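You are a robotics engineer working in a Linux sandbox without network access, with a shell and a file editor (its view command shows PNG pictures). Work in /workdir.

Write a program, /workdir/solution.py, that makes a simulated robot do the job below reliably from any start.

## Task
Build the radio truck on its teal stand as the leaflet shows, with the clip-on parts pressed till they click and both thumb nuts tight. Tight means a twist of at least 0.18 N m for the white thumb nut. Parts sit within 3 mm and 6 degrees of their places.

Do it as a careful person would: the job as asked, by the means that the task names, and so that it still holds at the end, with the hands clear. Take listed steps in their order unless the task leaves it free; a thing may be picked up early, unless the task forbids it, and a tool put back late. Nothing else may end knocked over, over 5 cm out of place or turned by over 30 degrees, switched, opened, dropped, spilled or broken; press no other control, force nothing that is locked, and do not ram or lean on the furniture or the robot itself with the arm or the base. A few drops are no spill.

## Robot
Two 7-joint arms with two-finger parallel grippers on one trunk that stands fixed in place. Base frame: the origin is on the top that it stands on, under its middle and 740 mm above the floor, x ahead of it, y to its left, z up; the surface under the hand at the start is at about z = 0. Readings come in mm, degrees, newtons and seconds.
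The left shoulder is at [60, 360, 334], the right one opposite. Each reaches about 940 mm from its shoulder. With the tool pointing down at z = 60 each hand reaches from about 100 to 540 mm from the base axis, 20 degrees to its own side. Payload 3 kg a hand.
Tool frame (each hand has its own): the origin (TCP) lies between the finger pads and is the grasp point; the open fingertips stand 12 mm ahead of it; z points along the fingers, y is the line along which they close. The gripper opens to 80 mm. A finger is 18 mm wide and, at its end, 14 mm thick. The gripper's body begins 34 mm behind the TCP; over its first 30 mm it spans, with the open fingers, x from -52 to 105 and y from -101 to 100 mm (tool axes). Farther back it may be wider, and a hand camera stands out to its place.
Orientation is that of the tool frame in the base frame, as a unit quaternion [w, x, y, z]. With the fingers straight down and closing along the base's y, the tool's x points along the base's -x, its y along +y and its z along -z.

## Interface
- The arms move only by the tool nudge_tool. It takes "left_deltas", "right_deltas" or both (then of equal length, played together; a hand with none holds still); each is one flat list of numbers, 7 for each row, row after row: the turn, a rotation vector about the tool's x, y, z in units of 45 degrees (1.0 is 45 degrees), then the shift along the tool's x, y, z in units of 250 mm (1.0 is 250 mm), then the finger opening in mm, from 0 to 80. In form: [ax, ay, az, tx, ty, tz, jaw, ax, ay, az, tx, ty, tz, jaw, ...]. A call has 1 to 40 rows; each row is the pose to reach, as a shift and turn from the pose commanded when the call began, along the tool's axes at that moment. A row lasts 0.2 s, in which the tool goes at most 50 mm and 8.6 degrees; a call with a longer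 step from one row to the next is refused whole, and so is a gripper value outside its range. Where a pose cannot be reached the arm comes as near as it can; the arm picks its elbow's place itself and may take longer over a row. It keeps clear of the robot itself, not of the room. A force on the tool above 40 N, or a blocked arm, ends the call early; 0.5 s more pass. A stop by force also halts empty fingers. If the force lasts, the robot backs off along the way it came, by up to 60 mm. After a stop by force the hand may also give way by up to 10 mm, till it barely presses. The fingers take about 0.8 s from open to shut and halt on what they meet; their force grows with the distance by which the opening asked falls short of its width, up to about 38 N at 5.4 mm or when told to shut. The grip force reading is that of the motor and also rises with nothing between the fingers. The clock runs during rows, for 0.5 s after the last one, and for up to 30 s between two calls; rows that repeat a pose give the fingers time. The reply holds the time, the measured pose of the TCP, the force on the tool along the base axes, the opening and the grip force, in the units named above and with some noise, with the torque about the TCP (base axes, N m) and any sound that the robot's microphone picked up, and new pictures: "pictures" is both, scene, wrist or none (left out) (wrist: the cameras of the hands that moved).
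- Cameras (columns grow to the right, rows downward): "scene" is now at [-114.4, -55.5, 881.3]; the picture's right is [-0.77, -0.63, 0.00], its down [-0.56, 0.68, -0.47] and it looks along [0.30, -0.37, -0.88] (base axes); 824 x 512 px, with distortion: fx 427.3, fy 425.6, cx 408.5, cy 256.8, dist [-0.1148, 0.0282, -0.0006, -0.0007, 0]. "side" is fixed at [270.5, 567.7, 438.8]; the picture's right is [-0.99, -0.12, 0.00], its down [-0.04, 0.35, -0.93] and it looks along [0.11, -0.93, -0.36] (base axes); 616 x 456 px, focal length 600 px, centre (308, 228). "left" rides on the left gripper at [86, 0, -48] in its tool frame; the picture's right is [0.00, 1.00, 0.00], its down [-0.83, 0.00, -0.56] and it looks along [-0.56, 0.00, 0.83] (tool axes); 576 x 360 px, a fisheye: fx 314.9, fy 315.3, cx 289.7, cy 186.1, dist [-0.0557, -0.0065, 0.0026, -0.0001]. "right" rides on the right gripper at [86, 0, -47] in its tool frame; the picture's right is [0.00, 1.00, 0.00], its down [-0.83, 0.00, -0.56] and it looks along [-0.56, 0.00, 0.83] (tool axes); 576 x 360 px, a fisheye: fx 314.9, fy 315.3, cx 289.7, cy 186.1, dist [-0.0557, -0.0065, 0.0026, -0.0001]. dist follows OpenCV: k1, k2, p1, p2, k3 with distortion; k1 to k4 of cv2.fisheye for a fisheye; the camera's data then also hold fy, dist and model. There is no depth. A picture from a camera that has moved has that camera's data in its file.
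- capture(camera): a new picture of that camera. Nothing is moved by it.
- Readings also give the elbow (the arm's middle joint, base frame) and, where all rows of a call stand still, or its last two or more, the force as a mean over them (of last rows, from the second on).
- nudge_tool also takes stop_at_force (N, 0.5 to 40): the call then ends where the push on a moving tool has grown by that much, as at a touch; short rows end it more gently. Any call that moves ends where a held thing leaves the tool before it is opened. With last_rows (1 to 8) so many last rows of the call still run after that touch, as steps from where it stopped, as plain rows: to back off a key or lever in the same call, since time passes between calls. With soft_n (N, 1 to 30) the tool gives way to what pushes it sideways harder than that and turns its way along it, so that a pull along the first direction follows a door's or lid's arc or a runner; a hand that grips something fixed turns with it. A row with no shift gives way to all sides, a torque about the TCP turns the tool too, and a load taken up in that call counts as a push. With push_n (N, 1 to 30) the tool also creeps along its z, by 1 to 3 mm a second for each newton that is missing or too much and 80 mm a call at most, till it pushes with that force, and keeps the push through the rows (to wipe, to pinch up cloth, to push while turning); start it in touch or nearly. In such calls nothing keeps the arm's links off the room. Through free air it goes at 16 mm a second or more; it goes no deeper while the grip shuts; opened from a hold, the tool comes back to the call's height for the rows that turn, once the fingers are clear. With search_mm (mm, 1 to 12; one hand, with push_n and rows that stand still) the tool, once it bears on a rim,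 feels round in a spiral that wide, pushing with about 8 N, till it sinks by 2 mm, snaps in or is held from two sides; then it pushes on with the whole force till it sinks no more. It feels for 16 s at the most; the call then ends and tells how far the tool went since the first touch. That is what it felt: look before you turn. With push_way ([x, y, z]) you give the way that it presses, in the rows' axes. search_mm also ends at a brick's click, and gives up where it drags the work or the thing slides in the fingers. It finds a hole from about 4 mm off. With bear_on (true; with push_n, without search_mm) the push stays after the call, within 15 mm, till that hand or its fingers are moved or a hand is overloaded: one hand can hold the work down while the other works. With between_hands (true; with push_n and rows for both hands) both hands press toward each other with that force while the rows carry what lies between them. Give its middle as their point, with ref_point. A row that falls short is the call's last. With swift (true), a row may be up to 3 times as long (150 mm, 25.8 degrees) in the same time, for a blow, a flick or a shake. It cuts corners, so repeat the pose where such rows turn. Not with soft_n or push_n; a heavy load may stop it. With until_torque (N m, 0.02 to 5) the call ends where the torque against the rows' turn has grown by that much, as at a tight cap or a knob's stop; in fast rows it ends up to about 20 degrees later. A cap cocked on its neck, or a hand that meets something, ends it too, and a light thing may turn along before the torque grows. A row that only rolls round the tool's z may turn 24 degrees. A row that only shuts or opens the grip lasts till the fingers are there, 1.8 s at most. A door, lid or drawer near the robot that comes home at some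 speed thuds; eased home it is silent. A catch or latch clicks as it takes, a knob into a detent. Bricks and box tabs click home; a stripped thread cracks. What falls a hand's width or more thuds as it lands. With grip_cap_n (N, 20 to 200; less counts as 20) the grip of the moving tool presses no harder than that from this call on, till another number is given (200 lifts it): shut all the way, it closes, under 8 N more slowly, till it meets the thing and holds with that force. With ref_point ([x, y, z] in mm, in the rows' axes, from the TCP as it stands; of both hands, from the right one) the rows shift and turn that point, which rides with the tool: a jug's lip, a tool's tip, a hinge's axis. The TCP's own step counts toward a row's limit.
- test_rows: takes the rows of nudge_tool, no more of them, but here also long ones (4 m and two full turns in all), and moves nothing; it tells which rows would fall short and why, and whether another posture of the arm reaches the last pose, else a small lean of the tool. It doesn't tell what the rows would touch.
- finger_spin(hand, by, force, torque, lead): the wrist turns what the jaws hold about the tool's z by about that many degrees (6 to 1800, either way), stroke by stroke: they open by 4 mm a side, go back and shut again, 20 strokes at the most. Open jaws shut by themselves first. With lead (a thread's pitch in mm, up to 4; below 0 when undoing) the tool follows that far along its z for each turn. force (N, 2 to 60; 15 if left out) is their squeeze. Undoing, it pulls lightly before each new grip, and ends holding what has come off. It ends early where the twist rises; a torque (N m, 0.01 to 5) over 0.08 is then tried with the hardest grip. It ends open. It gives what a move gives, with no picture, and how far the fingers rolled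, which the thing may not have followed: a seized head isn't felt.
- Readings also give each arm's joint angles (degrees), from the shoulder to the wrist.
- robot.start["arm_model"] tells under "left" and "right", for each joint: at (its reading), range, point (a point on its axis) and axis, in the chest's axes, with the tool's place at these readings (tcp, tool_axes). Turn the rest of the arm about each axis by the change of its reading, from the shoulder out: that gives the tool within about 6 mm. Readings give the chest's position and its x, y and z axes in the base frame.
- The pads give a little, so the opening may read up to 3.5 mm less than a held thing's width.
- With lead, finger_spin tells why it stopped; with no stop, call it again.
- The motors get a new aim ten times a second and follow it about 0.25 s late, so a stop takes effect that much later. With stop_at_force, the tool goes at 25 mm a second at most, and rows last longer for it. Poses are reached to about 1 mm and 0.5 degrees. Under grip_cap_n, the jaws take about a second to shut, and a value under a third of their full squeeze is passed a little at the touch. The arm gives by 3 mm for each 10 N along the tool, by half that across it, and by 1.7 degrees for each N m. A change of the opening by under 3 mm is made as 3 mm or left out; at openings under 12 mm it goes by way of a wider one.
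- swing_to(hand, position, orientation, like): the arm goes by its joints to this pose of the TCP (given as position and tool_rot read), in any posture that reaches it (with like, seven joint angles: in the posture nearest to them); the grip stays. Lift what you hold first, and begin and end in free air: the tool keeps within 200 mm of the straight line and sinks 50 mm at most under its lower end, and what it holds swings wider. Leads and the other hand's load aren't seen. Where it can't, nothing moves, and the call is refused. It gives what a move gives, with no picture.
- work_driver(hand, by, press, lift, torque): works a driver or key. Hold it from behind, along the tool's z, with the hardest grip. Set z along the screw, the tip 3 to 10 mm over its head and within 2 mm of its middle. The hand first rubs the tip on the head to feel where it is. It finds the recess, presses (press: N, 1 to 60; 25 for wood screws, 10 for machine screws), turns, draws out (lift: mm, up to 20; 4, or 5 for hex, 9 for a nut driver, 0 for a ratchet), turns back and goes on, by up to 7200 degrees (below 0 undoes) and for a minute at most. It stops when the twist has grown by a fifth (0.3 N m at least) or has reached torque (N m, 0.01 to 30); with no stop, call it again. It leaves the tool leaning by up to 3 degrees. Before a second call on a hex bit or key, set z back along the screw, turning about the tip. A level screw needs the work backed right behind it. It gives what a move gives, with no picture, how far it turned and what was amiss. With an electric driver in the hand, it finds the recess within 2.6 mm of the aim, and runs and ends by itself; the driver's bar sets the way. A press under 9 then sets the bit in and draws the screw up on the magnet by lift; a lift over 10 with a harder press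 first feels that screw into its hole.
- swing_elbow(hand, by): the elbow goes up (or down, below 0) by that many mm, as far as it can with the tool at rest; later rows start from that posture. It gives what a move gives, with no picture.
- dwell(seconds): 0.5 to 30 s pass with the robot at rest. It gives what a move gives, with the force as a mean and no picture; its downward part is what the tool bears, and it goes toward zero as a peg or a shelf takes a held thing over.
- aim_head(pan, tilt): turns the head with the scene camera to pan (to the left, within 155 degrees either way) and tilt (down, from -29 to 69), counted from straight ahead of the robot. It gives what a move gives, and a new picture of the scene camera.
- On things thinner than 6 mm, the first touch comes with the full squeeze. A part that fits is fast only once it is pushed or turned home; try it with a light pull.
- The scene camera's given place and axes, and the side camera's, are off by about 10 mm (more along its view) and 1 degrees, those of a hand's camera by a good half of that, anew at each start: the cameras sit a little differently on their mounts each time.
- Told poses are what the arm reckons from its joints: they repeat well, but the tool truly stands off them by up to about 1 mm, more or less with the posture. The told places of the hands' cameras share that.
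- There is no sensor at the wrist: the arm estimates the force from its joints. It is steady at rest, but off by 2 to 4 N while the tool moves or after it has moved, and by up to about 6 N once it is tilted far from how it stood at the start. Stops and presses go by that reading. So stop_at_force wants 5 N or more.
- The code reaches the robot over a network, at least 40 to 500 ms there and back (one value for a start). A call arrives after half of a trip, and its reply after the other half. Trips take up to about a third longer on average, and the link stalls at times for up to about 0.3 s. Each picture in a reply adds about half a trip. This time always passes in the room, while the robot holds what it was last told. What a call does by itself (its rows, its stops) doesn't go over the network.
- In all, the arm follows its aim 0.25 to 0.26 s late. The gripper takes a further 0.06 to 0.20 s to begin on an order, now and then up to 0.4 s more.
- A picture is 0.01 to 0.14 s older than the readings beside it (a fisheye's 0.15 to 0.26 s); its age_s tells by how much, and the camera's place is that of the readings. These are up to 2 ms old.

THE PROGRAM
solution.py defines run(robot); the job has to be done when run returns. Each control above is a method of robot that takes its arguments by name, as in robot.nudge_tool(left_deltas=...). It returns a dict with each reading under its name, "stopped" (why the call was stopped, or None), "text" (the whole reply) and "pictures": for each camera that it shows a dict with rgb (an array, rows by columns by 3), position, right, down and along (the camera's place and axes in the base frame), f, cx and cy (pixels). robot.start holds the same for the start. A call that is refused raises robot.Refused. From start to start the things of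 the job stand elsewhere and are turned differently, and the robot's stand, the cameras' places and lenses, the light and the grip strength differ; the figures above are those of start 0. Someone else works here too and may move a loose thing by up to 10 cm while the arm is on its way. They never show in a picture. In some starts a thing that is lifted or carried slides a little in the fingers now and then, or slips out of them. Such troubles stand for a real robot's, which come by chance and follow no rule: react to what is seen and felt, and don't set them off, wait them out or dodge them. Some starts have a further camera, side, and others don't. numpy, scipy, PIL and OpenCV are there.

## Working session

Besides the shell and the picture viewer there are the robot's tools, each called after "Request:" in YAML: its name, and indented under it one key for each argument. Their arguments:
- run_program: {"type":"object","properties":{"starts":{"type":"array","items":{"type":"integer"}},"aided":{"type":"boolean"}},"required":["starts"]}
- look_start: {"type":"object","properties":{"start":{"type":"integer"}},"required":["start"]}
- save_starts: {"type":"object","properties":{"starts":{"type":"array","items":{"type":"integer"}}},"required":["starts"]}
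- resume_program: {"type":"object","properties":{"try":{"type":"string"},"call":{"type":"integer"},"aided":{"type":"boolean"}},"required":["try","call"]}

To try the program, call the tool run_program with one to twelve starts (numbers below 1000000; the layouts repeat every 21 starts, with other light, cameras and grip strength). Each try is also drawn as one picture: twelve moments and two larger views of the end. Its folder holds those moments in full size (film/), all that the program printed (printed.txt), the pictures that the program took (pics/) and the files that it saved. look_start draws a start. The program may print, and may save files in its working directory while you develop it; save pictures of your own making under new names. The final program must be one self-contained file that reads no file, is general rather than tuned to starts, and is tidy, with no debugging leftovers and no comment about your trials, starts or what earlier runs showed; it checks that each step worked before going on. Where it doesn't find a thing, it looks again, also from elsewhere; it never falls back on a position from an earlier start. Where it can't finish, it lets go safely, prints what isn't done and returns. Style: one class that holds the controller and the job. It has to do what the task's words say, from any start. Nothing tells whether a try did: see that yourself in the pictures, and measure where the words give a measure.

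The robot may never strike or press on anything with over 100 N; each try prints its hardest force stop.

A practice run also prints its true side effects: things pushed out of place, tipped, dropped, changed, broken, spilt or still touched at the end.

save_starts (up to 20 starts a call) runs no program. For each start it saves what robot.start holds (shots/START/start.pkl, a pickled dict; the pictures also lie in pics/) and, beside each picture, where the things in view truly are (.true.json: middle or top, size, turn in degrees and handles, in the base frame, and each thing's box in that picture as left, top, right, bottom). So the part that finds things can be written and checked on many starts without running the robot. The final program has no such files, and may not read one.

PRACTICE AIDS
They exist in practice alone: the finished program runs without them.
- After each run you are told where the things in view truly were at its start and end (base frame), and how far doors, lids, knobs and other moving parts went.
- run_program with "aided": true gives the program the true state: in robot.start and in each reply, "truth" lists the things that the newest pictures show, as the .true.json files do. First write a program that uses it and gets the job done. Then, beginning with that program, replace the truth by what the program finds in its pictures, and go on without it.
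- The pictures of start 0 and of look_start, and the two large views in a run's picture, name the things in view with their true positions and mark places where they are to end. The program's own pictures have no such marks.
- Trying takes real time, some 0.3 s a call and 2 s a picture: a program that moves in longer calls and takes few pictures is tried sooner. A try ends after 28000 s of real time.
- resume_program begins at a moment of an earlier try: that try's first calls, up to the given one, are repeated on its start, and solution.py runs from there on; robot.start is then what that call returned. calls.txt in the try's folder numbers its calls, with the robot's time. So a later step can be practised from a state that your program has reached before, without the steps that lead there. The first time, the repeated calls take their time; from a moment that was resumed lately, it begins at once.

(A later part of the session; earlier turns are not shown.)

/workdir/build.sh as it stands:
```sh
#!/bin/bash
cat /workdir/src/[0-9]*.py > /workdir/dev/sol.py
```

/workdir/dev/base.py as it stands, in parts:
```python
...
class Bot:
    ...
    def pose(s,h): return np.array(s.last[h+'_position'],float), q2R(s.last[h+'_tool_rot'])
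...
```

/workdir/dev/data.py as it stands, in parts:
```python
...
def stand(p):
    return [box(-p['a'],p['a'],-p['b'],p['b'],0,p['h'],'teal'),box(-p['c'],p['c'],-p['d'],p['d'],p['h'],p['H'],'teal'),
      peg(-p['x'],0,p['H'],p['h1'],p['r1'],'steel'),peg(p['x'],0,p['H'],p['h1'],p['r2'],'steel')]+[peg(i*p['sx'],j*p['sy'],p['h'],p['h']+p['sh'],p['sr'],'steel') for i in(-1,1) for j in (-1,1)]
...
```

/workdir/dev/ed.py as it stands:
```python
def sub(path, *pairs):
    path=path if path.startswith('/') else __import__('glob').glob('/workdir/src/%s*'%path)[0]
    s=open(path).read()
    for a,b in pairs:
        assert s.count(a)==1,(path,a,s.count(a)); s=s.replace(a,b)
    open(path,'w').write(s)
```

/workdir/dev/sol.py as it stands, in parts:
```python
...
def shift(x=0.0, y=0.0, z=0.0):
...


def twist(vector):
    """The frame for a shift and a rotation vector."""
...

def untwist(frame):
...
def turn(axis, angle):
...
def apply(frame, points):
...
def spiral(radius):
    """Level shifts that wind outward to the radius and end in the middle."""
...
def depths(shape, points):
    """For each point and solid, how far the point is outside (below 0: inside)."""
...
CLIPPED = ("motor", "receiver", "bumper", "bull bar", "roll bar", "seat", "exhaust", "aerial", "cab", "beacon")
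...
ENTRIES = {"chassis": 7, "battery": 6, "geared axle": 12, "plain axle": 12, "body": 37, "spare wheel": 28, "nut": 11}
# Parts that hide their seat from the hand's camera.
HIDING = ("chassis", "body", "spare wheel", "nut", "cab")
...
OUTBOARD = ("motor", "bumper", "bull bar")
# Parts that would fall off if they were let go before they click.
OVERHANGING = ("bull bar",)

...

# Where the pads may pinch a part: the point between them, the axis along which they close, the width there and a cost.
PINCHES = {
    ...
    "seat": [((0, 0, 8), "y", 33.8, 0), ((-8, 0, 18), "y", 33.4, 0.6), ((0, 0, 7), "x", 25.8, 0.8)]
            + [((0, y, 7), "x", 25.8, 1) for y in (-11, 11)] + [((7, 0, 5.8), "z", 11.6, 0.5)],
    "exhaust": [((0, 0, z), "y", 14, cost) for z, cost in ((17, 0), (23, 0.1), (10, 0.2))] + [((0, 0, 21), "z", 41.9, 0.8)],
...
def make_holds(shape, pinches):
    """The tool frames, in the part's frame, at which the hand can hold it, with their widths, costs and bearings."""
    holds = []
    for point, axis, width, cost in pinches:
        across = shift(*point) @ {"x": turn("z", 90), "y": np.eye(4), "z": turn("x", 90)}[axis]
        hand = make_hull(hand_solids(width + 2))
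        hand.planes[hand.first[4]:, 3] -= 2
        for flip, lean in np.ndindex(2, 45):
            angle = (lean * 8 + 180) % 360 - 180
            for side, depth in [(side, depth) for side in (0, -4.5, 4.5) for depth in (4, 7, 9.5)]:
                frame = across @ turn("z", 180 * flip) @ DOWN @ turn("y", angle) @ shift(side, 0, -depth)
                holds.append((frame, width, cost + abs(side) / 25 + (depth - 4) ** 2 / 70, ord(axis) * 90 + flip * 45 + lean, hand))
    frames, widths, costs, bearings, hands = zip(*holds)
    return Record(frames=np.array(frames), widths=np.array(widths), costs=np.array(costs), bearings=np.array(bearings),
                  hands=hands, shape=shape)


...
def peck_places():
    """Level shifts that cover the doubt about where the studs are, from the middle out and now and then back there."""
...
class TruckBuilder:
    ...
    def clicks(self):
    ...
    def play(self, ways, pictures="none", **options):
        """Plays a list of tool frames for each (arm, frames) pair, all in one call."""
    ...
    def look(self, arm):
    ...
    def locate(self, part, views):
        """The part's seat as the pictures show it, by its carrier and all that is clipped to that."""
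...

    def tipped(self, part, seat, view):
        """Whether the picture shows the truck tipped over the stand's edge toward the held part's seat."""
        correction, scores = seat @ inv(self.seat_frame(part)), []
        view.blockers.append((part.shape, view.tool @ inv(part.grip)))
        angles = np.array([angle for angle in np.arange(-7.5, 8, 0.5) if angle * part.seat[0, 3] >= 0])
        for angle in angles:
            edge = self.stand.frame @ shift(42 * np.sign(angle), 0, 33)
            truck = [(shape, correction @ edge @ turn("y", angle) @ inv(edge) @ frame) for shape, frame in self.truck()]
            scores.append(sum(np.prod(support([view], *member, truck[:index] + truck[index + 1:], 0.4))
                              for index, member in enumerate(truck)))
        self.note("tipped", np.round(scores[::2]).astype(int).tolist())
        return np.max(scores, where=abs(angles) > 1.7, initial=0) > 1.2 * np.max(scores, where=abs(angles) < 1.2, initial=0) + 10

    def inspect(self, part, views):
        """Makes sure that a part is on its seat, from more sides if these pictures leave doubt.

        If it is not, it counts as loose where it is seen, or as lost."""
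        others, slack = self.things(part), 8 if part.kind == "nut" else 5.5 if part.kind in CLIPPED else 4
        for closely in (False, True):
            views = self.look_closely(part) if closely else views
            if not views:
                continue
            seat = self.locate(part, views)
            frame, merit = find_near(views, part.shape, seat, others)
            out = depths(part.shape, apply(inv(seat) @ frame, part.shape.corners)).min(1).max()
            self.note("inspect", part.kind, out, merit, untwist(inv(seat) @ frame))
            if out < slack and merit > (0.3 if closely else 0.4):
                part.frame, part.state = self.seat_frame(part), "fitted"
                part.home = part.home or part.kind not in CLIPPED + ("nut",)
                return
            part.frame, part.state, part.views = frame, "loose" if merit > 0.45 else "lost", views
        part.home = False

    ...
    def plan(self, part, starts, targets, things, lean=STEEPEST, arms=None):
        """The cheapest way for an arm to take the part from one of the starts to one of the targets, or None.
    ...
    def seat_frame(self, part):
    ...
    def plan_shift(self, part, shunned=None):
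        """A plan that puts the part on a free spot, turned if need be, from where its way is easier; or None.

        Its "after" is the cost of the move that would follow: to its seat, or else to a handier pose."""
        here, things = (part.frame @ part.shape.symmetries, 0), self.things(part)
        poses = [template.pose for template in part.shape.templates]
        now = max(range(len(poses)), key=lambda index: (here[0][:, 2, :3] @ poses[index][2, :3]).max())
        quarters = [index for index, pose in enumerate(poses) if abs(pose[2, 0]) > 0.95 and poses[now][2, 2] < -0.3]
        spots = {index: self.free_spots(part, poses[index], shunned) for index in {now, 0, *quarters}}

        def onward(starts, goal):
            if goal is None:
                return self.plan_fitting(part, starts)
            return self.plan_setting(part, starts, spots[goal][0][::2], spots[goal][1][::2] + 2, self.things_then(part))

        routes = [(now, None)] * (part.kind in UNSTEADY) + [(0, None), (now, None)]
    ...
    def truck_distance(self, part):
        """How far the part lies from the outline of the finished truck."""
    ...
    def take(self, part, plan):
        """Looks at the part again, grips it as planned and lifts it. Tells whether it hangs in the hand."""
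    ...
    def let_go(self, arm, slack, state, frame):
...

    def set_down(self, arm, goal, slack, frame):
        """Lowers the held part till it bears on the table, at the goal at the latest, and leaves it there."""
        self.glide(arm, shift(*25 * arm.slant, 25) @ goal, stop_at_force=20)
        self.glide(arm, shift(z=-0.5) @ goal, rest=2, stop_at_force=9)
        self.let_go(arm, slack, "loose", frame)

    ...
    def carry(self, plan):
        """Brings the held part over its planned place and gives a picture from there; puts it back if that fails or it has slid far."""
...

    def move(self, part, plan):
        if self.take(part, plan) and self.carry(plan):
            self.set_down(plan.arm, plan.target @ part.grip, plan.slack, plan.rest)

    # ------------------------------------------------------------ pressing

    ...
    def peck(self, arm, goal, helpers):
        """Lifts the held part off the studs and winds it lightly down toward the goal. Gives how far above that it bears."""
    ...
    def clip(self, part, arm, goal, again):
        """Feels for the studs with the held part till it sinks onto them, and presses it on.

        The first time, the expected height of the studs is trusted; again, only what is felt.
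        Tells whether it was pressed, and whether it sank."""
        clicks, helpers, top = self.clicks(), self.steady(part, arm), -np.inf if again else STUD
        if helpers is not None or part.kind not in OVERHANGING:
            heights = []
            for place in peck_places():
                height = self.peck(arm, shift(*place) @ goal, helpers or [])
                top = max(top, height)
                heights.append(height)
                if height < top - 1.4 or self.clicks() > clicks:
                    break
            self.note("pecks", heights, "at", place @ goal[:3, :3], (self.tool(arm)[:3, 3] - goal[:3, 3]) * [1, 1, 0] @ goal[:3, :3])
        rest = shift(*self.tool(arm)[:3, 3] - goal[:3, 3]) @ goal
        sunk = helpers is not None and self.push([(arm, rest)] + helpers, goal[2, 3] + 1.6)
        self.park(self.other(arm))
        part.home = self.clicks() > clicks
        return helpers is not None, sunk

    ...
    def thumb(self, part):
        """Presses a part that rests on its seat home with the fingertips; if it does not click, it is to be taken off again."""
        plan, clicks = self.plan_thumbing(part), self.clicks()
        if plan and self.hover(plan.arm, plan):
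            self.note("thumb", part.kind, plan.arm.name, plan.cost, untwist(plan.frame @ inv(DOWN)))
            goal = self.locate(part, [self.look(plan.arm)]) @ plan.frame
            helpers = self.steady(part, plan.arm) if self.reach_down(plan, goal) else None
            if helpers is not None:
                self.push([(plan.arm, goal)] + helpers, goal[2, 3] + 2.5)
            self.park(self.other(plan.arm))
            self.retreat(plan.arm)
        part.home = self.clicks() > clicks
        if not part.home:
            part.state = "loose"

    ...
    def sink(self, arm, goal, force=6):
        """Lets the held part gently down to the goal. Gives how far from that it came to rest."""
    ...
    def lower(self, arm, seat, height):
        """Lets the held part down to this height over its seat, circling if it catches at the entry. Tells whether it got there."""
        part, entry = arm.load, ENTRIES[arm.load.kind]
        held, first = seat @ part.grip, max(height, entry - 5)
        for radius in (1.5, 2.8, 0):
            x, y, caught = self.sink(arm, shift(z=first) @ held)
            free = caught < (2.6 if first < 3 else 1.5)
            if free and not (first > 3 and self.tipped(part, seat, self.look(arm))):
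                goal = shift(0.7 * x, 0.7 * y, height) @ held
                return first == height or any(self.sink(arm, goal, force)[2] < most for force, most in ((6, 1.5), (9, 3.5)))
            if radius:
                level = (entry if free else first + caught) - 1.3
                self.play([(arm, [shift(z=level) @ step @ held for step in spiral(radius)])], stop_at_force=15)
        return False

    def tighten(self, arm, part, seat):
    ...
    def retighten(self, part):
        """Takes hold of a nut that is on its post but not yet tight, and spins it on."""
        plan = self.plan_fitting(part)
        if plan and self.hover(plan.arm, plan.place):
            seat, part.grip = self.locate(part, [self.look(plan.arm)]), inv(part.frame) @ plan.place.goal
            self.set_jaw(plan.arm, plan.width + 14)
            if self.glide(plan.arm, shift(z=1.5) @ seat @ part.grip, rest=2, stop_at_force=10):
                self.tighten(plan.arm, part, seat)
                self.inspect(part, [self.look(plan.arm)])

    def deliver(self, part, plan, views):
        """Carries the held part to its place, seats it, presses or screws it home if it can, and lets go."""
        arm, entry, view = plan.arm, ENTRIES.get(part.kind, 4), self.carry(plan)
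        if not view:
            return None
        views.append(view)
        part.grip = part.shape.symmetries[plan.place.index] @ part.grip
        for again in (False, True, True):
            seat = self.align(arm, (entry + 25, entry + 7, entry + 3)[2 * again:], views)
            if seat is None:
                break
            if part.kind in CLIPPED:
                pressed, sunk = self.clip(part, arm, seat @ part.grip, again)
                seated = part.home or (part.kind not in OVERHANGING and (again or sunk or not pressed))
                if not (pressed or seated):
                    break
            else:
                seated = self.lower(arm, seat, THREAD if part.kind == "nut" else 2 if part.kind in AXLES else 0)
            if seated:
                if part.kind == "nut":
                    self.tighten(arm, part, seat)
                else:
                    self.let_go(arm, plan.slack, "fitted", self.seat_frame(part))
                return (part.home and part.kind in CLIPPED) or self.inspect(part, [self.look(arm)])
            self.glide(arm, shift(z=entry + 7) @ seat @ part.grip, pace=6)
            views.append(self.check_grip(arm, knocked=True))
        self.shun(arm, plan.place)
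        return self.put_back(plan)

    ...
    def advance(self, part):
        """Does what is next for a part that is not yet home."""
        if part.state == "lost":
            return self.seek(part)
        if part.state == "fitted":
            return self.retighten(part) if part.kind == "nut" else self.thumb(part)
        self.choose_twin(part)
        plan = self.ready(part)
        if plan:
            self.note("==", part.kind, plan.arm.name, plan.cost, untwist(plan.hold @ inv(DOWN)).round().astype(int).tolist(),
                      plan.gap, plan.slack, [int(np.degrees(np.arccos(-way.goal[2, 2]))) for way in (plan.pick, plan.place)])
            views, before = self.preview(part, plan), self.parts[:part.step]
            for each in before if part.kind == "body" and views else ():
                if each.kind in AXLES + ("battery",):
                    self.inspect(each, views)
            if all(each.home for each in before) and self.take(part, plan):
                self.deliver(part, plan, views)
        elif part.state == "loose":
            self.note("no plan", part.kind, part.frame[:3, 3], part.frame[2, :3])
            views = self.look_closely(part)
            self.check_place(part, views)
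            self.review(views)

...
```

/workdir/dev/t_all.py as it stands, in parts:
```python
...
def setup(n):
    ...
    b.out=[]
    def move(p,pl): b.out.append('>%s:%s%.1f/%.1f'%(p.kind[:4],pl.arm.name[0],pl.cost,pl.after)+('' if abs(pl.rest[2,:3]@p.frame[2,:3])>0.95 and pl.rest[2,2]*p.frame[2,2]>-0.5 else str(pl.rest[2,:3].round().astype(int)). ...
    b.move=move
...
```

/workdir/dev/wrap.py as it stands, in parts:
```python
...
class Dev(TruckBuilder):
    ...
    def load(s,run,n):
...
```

```bash
cd /workdir/dev; cat > e1.py <<'E'
from ed import sub
sub('45_',('''[((7, 0, 5.8), "z", 11.6, 0.5)],''','''[((7, 0, 5.8), "z", 11.6, 0.5), ((-1, 0, 16), "xz", 42.2, 0.6)],'''),
('''# Where the pads may pinch a part:''','''AXES = {"x": turn("z", 90), "y": np.eye(4), "z": turn("x", 90), "xz": turn("y", 43) @ turn("z", 90)}
# Where the pads may pinch a part:'''),
('''        across = shift(*point) @ {"x": turn("z", 90), "y": np.eye(4), "z": turn("x", 90)}[axis]
''',''),
('''frame = across @ turn''','''frame = shift(*point) @ AXES[axis] @ turn'''),
('''                holds.append((frame, width, cost + abs(side) / 25 + (depth - 4) ** 2 / 70, ord(axis) * 90 + flip * 45 + lean, hand))''',
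'''                bearing = list(AXES).index(axis) * 90 + flip * 45 + lean
                holds.append((frame, width, cost + abs(side) / 25 + (depth - 4) ** 2 / 70, bearing, hand))'''))
sub('60_',('''if abs(pose[2, 0]) > 0.95 and poses[now][2, 2] < -0.3]''','''if max(pose[2, 0], abs(pose[2, 1])) > 0.95 and poses[now][2, 2] < -0.3]'''))
sub('70_',('''    def set_down(self, arm, goal, slack, frame):''','''    def set_down(self, arm, goal, slack, frame, state="loose"):'''),
('''        self.let_go(arm, slack, "loose", frame)''','''        self.let_go(arm, slack, state, frame)'''),
('''    def move(self, part, plan):
        if self.take(part, plan) and self.carry(plan):
            self.set_down(plan.arm, plan.target @ part.grip, plan.slack, plan.rest)''',
'''    def move(self, part, plan):
        """Sets the part down elsewhere. One that was turned over may have toppled, so it then counts as lost."""
        if self.take(part, plan) and self.carry(plan):
            turned = plan.rest[2, :3] @ plan.start[2, :3] < 0.9
            self.set_down(plan.arm, plan.target @ part.grip, plan.slack, plan.rest, "lost" if turned else "loose")'''))
sub('20_',('''# Parts that hide their seat''','''# How far above its seat the body meets the front post a second time, at the hole in its hood.
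LEDGE = 28
# Parts that hide their seat'''),
('''# Parts that would fall off if they were let go before they click.
OVERHANGING = ("bull bar",)''','''# Parts that might fall off if they were let go before they click.
TOPPLING = ("bull bar", "exhaust", "aerial", "beacon")'''))
sub('75_',('''        if helpers is not None or part.kind not in OVERHANGING:
            heights = []
            for place in peck_places():
                height = self.peck(arm, shift(*place) @ goal, helpers or [])
                top = max(top, height)
                heights.append(height)
                if height < top - 1.4 or self.clicks() > clicks:
                    break
''','''        if helpers is not None or part.kind not in TOPPLING:
            heights = []
            places, deepest = peck_places(), (np.inf, None)
            while places:
                place = places.pop(0)
                height = self.peck(arm, shift(*place) @ goal, helpers or [])
                top, deepest = max(top, height), min(deepest, (height, place), key=lambda pair: pair[0])
                heights.append(height)
                if height < top - 1.4 or self.clicks() > clicks:
                    break
                if deepest[0] < top - 1.4:
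                    places, deepest = [deepest[1]] + places, (np.inf, None)
'''),
('''(part.kind not in OVERHANGING and (again''','''(part.kind not in TOPPLING and (again'''),
('''            goal = self.locate(part, [self.look(plan.arm)]) @ plan.frame
''','''            goal = self.sight(part, [self.look(plan.arm)]) @ plan.frame
'''),
('''            seat = self.locate(part, views)
            if not self.glide''','''            seat = self.sight(part, views)
            if not self.glide'''),
('''seat, part.grip = self.locate(part, [self.look(plan.arm)])''','''seat, part.grip = self.sight(part, [self.look(plan.arm)])'''),
('''        """Lets the held part down to this height over its seat, circling if it catches at the entry. Tells whether it got there."""
        part, entry = arm.load, ENTRIES[arm.load.kind]
        held, first = seat @ part.grip, max(height, entry - 5)
        for radius in (1.5, 2.8, 0):
            x, y, caught = self.sink(arm, shift(z=first) @ held)
            free = caught < (2.6 if first < 3 else 1.5)
            if free and not (first > 3 and self.tipped(part, seat, self.look(arm))):
                goal = shift(0.7 * x, 0.7 * y, height) @ held
                return first == height or any(self.sink(arm, goal, force)[2] < most for force, most in ((6, 1.5), (9, 3.5)))
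            if radius:
                level = (entry if free else first + caught) - 1.3
                self.play([(arm, [shift(z=level) @ step @ held for step in spiral(radius)])], stop_at_force=15)
        return False
''','''        """Lets the held part down to this height over its seat, circling where it catches. Tells whether it got there."""
        part, held = arm.load, seat @ arm.load.grip
        for entry, radii in [(ENTRIES[part.kind], (1.5, 2.8, 0))] + [(LEDGE, (1, 1.7, 0))] * (part.kind == "body"):
            level = max(height, entry - 5)
            for radius in radii:
                x, y, caught = self.sink(arm, shift(z=level) @ held)
                if caught < (2.6 if level < 3 else 1.5) and not (level > 3 and self.tipped(part, seat, self.look(arm))):
                    held = shift(0.7 * x, 0.7 * y) @ held
                    break
                if not radius:
                    return False
                rim = shift(z=max(entry, level + caught) - 1.3)
                self.play([(arm, [rim @ step @ held for step in spiral(radius)])], stop_at_force=15)
        return level == height or any(self.sink(arm, shift(z=height) @ held, force)[2] < most for force, most in ((6, 1.5), (9, 3.5)))
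'''))
sub('55_',('''    def tipped(self, part, seat, view):''','''    def sight(self, part, views):
        """The seat to aim at: its place from the pictures, its height as known. Also follows the truck's play on the stand's pins."""
        seat, known = self.locate(part, views), self.seat_frame(part)
        if part.carrier.kind == "chassis":
            turning = self.stand.frame @ turn("z", 0.3 * untwist(inv(known) @ seat)[5]) @ inv(self.stand.frame)
            for each in self.parts:
                each.frame = turning @ each.frame if each.state == "fitted" else each.frame
        return shift(z=known[2, 3] - seat[2, 3]) @ seat

    def tipped(self, part, seat, view):'''),
('''            out = depths(part.shape, apply(inv(seat) @ frame, part.shape.corners)).min(1).max()
''','''            play = np.clip(untwist(inv(seat) @ frame), -1.5, 1.5) * [1, 1, 0, 0, 0, 1]
            out = depths(part.shape, apply(inv(seat @ twist(play)) @ frame, part.shape.corners)).min(1).max()
'''),
('''8 if part.kind == "nut" else 5.5 if part.kind in CLIPPED else 4''','''8 if part.kind == "nut" else 5.5 if part.kind in CLIPPED else 3.5'''))
sub('80_',('''if part.kind == "body" and views else ():''','''if part.kind == "body" and views and self.truck_distance(part) > 0 else ():'''))
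E
../py e1.py; ../build.sh; grep -n OVERHANG ../src/*; sed -i 's/    def move(p,pl): b.out/    def move(p,pl): b.out/' t_all.py; (../py t_pose.py seat bull_bar bumper motor cab > /tmp/a1.txt 2>&1 &); ../py t_pose.py battery receiver nut roll_bar exhaust aerial beacon spare_wheel 2>&1 | cut -c1-200; cat /tmp/a1.txt | cut -c1-200
```

```text
battery 1 [1. 0. 0.] >batt:l2.2/0.6[001] 0.6 2s
battery 2 [0. 1. 0.] >batt:l3.2/0.6[001] 0.6 3s
battery 3 [ 0.  0. -1.] >batt:l3.2/4.8[100] >batt:r2.8/0.6[001] 0.6 13s
receiver 1 [1. 0. 0.] >rece:r3.0/0.4[001] 0.4 4s
receiver 2 [0. 1. 0.] >rece:l2.7/0.4[001] 0.4 2s
receiver 3 [ 0.  0. -1.] >rece:l3.1/4.9[100] >rece:r2.9/0.4[001] 0.4 11s
nut 1 [1. 0. 0.] >nut:l3.0/0.1[001] 0.1 3s
roll bar 1 [ 1.   0.  -0.1]  4.2 2s
roll bar 2 [0. 1. 0.] >roll:l3.4/0.0[001] 0.0 3s
roll bar 3 [ 0.  0. -1.] >roll:l2.1/4.2[100] 4.2 4s
exhaust 1 [1. 0. 0.]  2.5 0s
exhaust 2 [ 0.  0. -1.] >exha:l2.5/2.8[100] 2.8 4s
aerial 1 [ 1.   0.  -0.1]  2.9 2s
beacon 1 [1. 0. 0.] >beac:l3.5/0.1[001] 0.1 3s
beacon 2 [ 0.  0. -1.] >beac:l3.5/5.9[100] >beac:r3.9/0.1[001] 0.1 9s
spare wheel 1 [1. 0. 0.] >spar:l2.2/0.3[001] 0.3 3s
seat 1 [1.  0.  0.1] >seat:l2.5/0.3[001] 0.3 2s
seat 2 [-1.  0.  0.] >seat:l2.7/0.3[001] 0.3 2s
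seat 3 [0. 1. 0.] >seat:l3.3/0.3[001] 0.3 3s
seat 4 [ 0. -1.  0.] >seat:l3.4/0.5[001] 0.5 2s
seat 5 [-0.7  0.  -0.7]  XX 10s
bull bar 1 [1. 0. 0.]  2.2 0s
bull bar 2 [-1.  0.  0.] >bull:l2.7/1.1[001] 1.1 3s
bull bar 3 [0.2 1.  0. ] >bull:r0.6/5.9 >bull:l3.8/1.2[001] 1.1 6s
bull bar 4 [ 0.2 -1.   0. ] >bull:r0.6/5.9 >bull:l4.0/1.1[001] 1.1 6s
bull bar 5 [ 0.8  0.  -0.5] >bull:r7.7/1.2[001] 1.2 5s
bumper 1 [1. 0. 0.] >bump:l2.5/1.8[001] 1.8 3s
bumper 2 [-1.  0.  0.] >bump:r3.1/1.7[001] 1.7 3s
bumper 3 [-0.2  1.   0. ] >bump:l3.4/1.3[001] 1.3 2s
bumper 4 [-0.2 -1.   0. ] >bump:l3.5/1.5[001] 1.2 3s
bumper 5 [ 0.  0. -1.]  XX 12s
motor 1 [ 0.4 -0.8  0.4] >moto:r2.1/1.6[001] 1.6 3s
motor 2 [-0.4 -0.8  0.4] >moto:l2.0/1.6[001] 1.6 3s
```

```bash
cd /workdir; cat /tmp/a1.txt | cut -c1-200 | tail -40; ps aux | grep -c "t_pose"; wc -l src/*.py
```

```text
seat 1 [1.  0.  0.1] >seat:l2.5/0.3[001] 0.3 2s
seat 2 [-1.  0.  0.] >seat:l2.7/0.3[001] 0.3 2s
seat 3 [0. 1. 0.] >seat:l3.3/0.3[001] 0.3 3s
seat 4 [ 0. -1.  0.] >seat:l3.4/0.5[001] 0.5 2s
seat 5 [-0.7  0.  -0.7]  XX 10s
bull bar 1 [1. 0. 0.]  2.2 0s
bull bar 2 [-1.  0.  0.] >bull:l2.7/1.1[001] 1.1 3s
bull bar 3 [0.2 1.  0. ] >bull:r0.6/5.9 >bull:l3.8/1.2[001] 1.1 6s
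bull bar 4 [ 0.2 -1.   0. ] >bull:r0.6/5.9 >bull:l4.0/1.1[001] 1.1 6s
bull bar 5 [ 0.8  0.  -0.5] >bull:r7.7/1.2[001] 1.2 5s
bumper 1 [1. 0. 0.] >bump:l2.5/1.8[001] 1.8 3s
bumper 2 [-1.  0.  0.] >bump:r3.1/1.7[001] 1.7 3s
bumper 3 [-0.2  1.   0. ] >bump:l3.4/1.3[001] 1.3 2s
bumper 4 [-0.2 -1.   0. ] >bump:l3.5/1.5[001] 1.2 3s
bumper 5 [ 0.  0. -1.]  XX 12s
motor 1 [ 0.4 -0.8  0.4] >moto:r2.1/1.6[001] 1.6 3s
motor 2 [-0.4 -0.8  0.4] >moto:l2.0/1.6[001] 1.6 3s
motor 3 [ 1.   0.  -0.1] >moto:l3.0/1.5[001] 1.5 2s
motor 4 [-1.   0.  -0.1] >moto:l3.2/1.7[001] 1.7 2s
motor 5 [ 0. -1.  0.] >moto:r2.8/1.5[001] 1.5 2s
motor 6 [0. 1. 0.] >moto:r2.8/1.5[001] 1.5 3s
motor 7 [ 0.4  0.  -0.9] >moto:l1.7/5.7[100] >moto:r3.7/1.7[001] 1.7 9s
2
   183 src/10_geo.py
   195 src/20_parts.py
   308 src/30_vision.py
   337 src/35_detect.py
   125 src/40_kin.py
   182 src/45_grip.py
   393 src/50_robot.py
   186 src/55_find.py
   226 src/60_plan.py
   118 src/70_handle.py
   219 src/75_seat.py
   123 src/80_job.py
  2595 total
```

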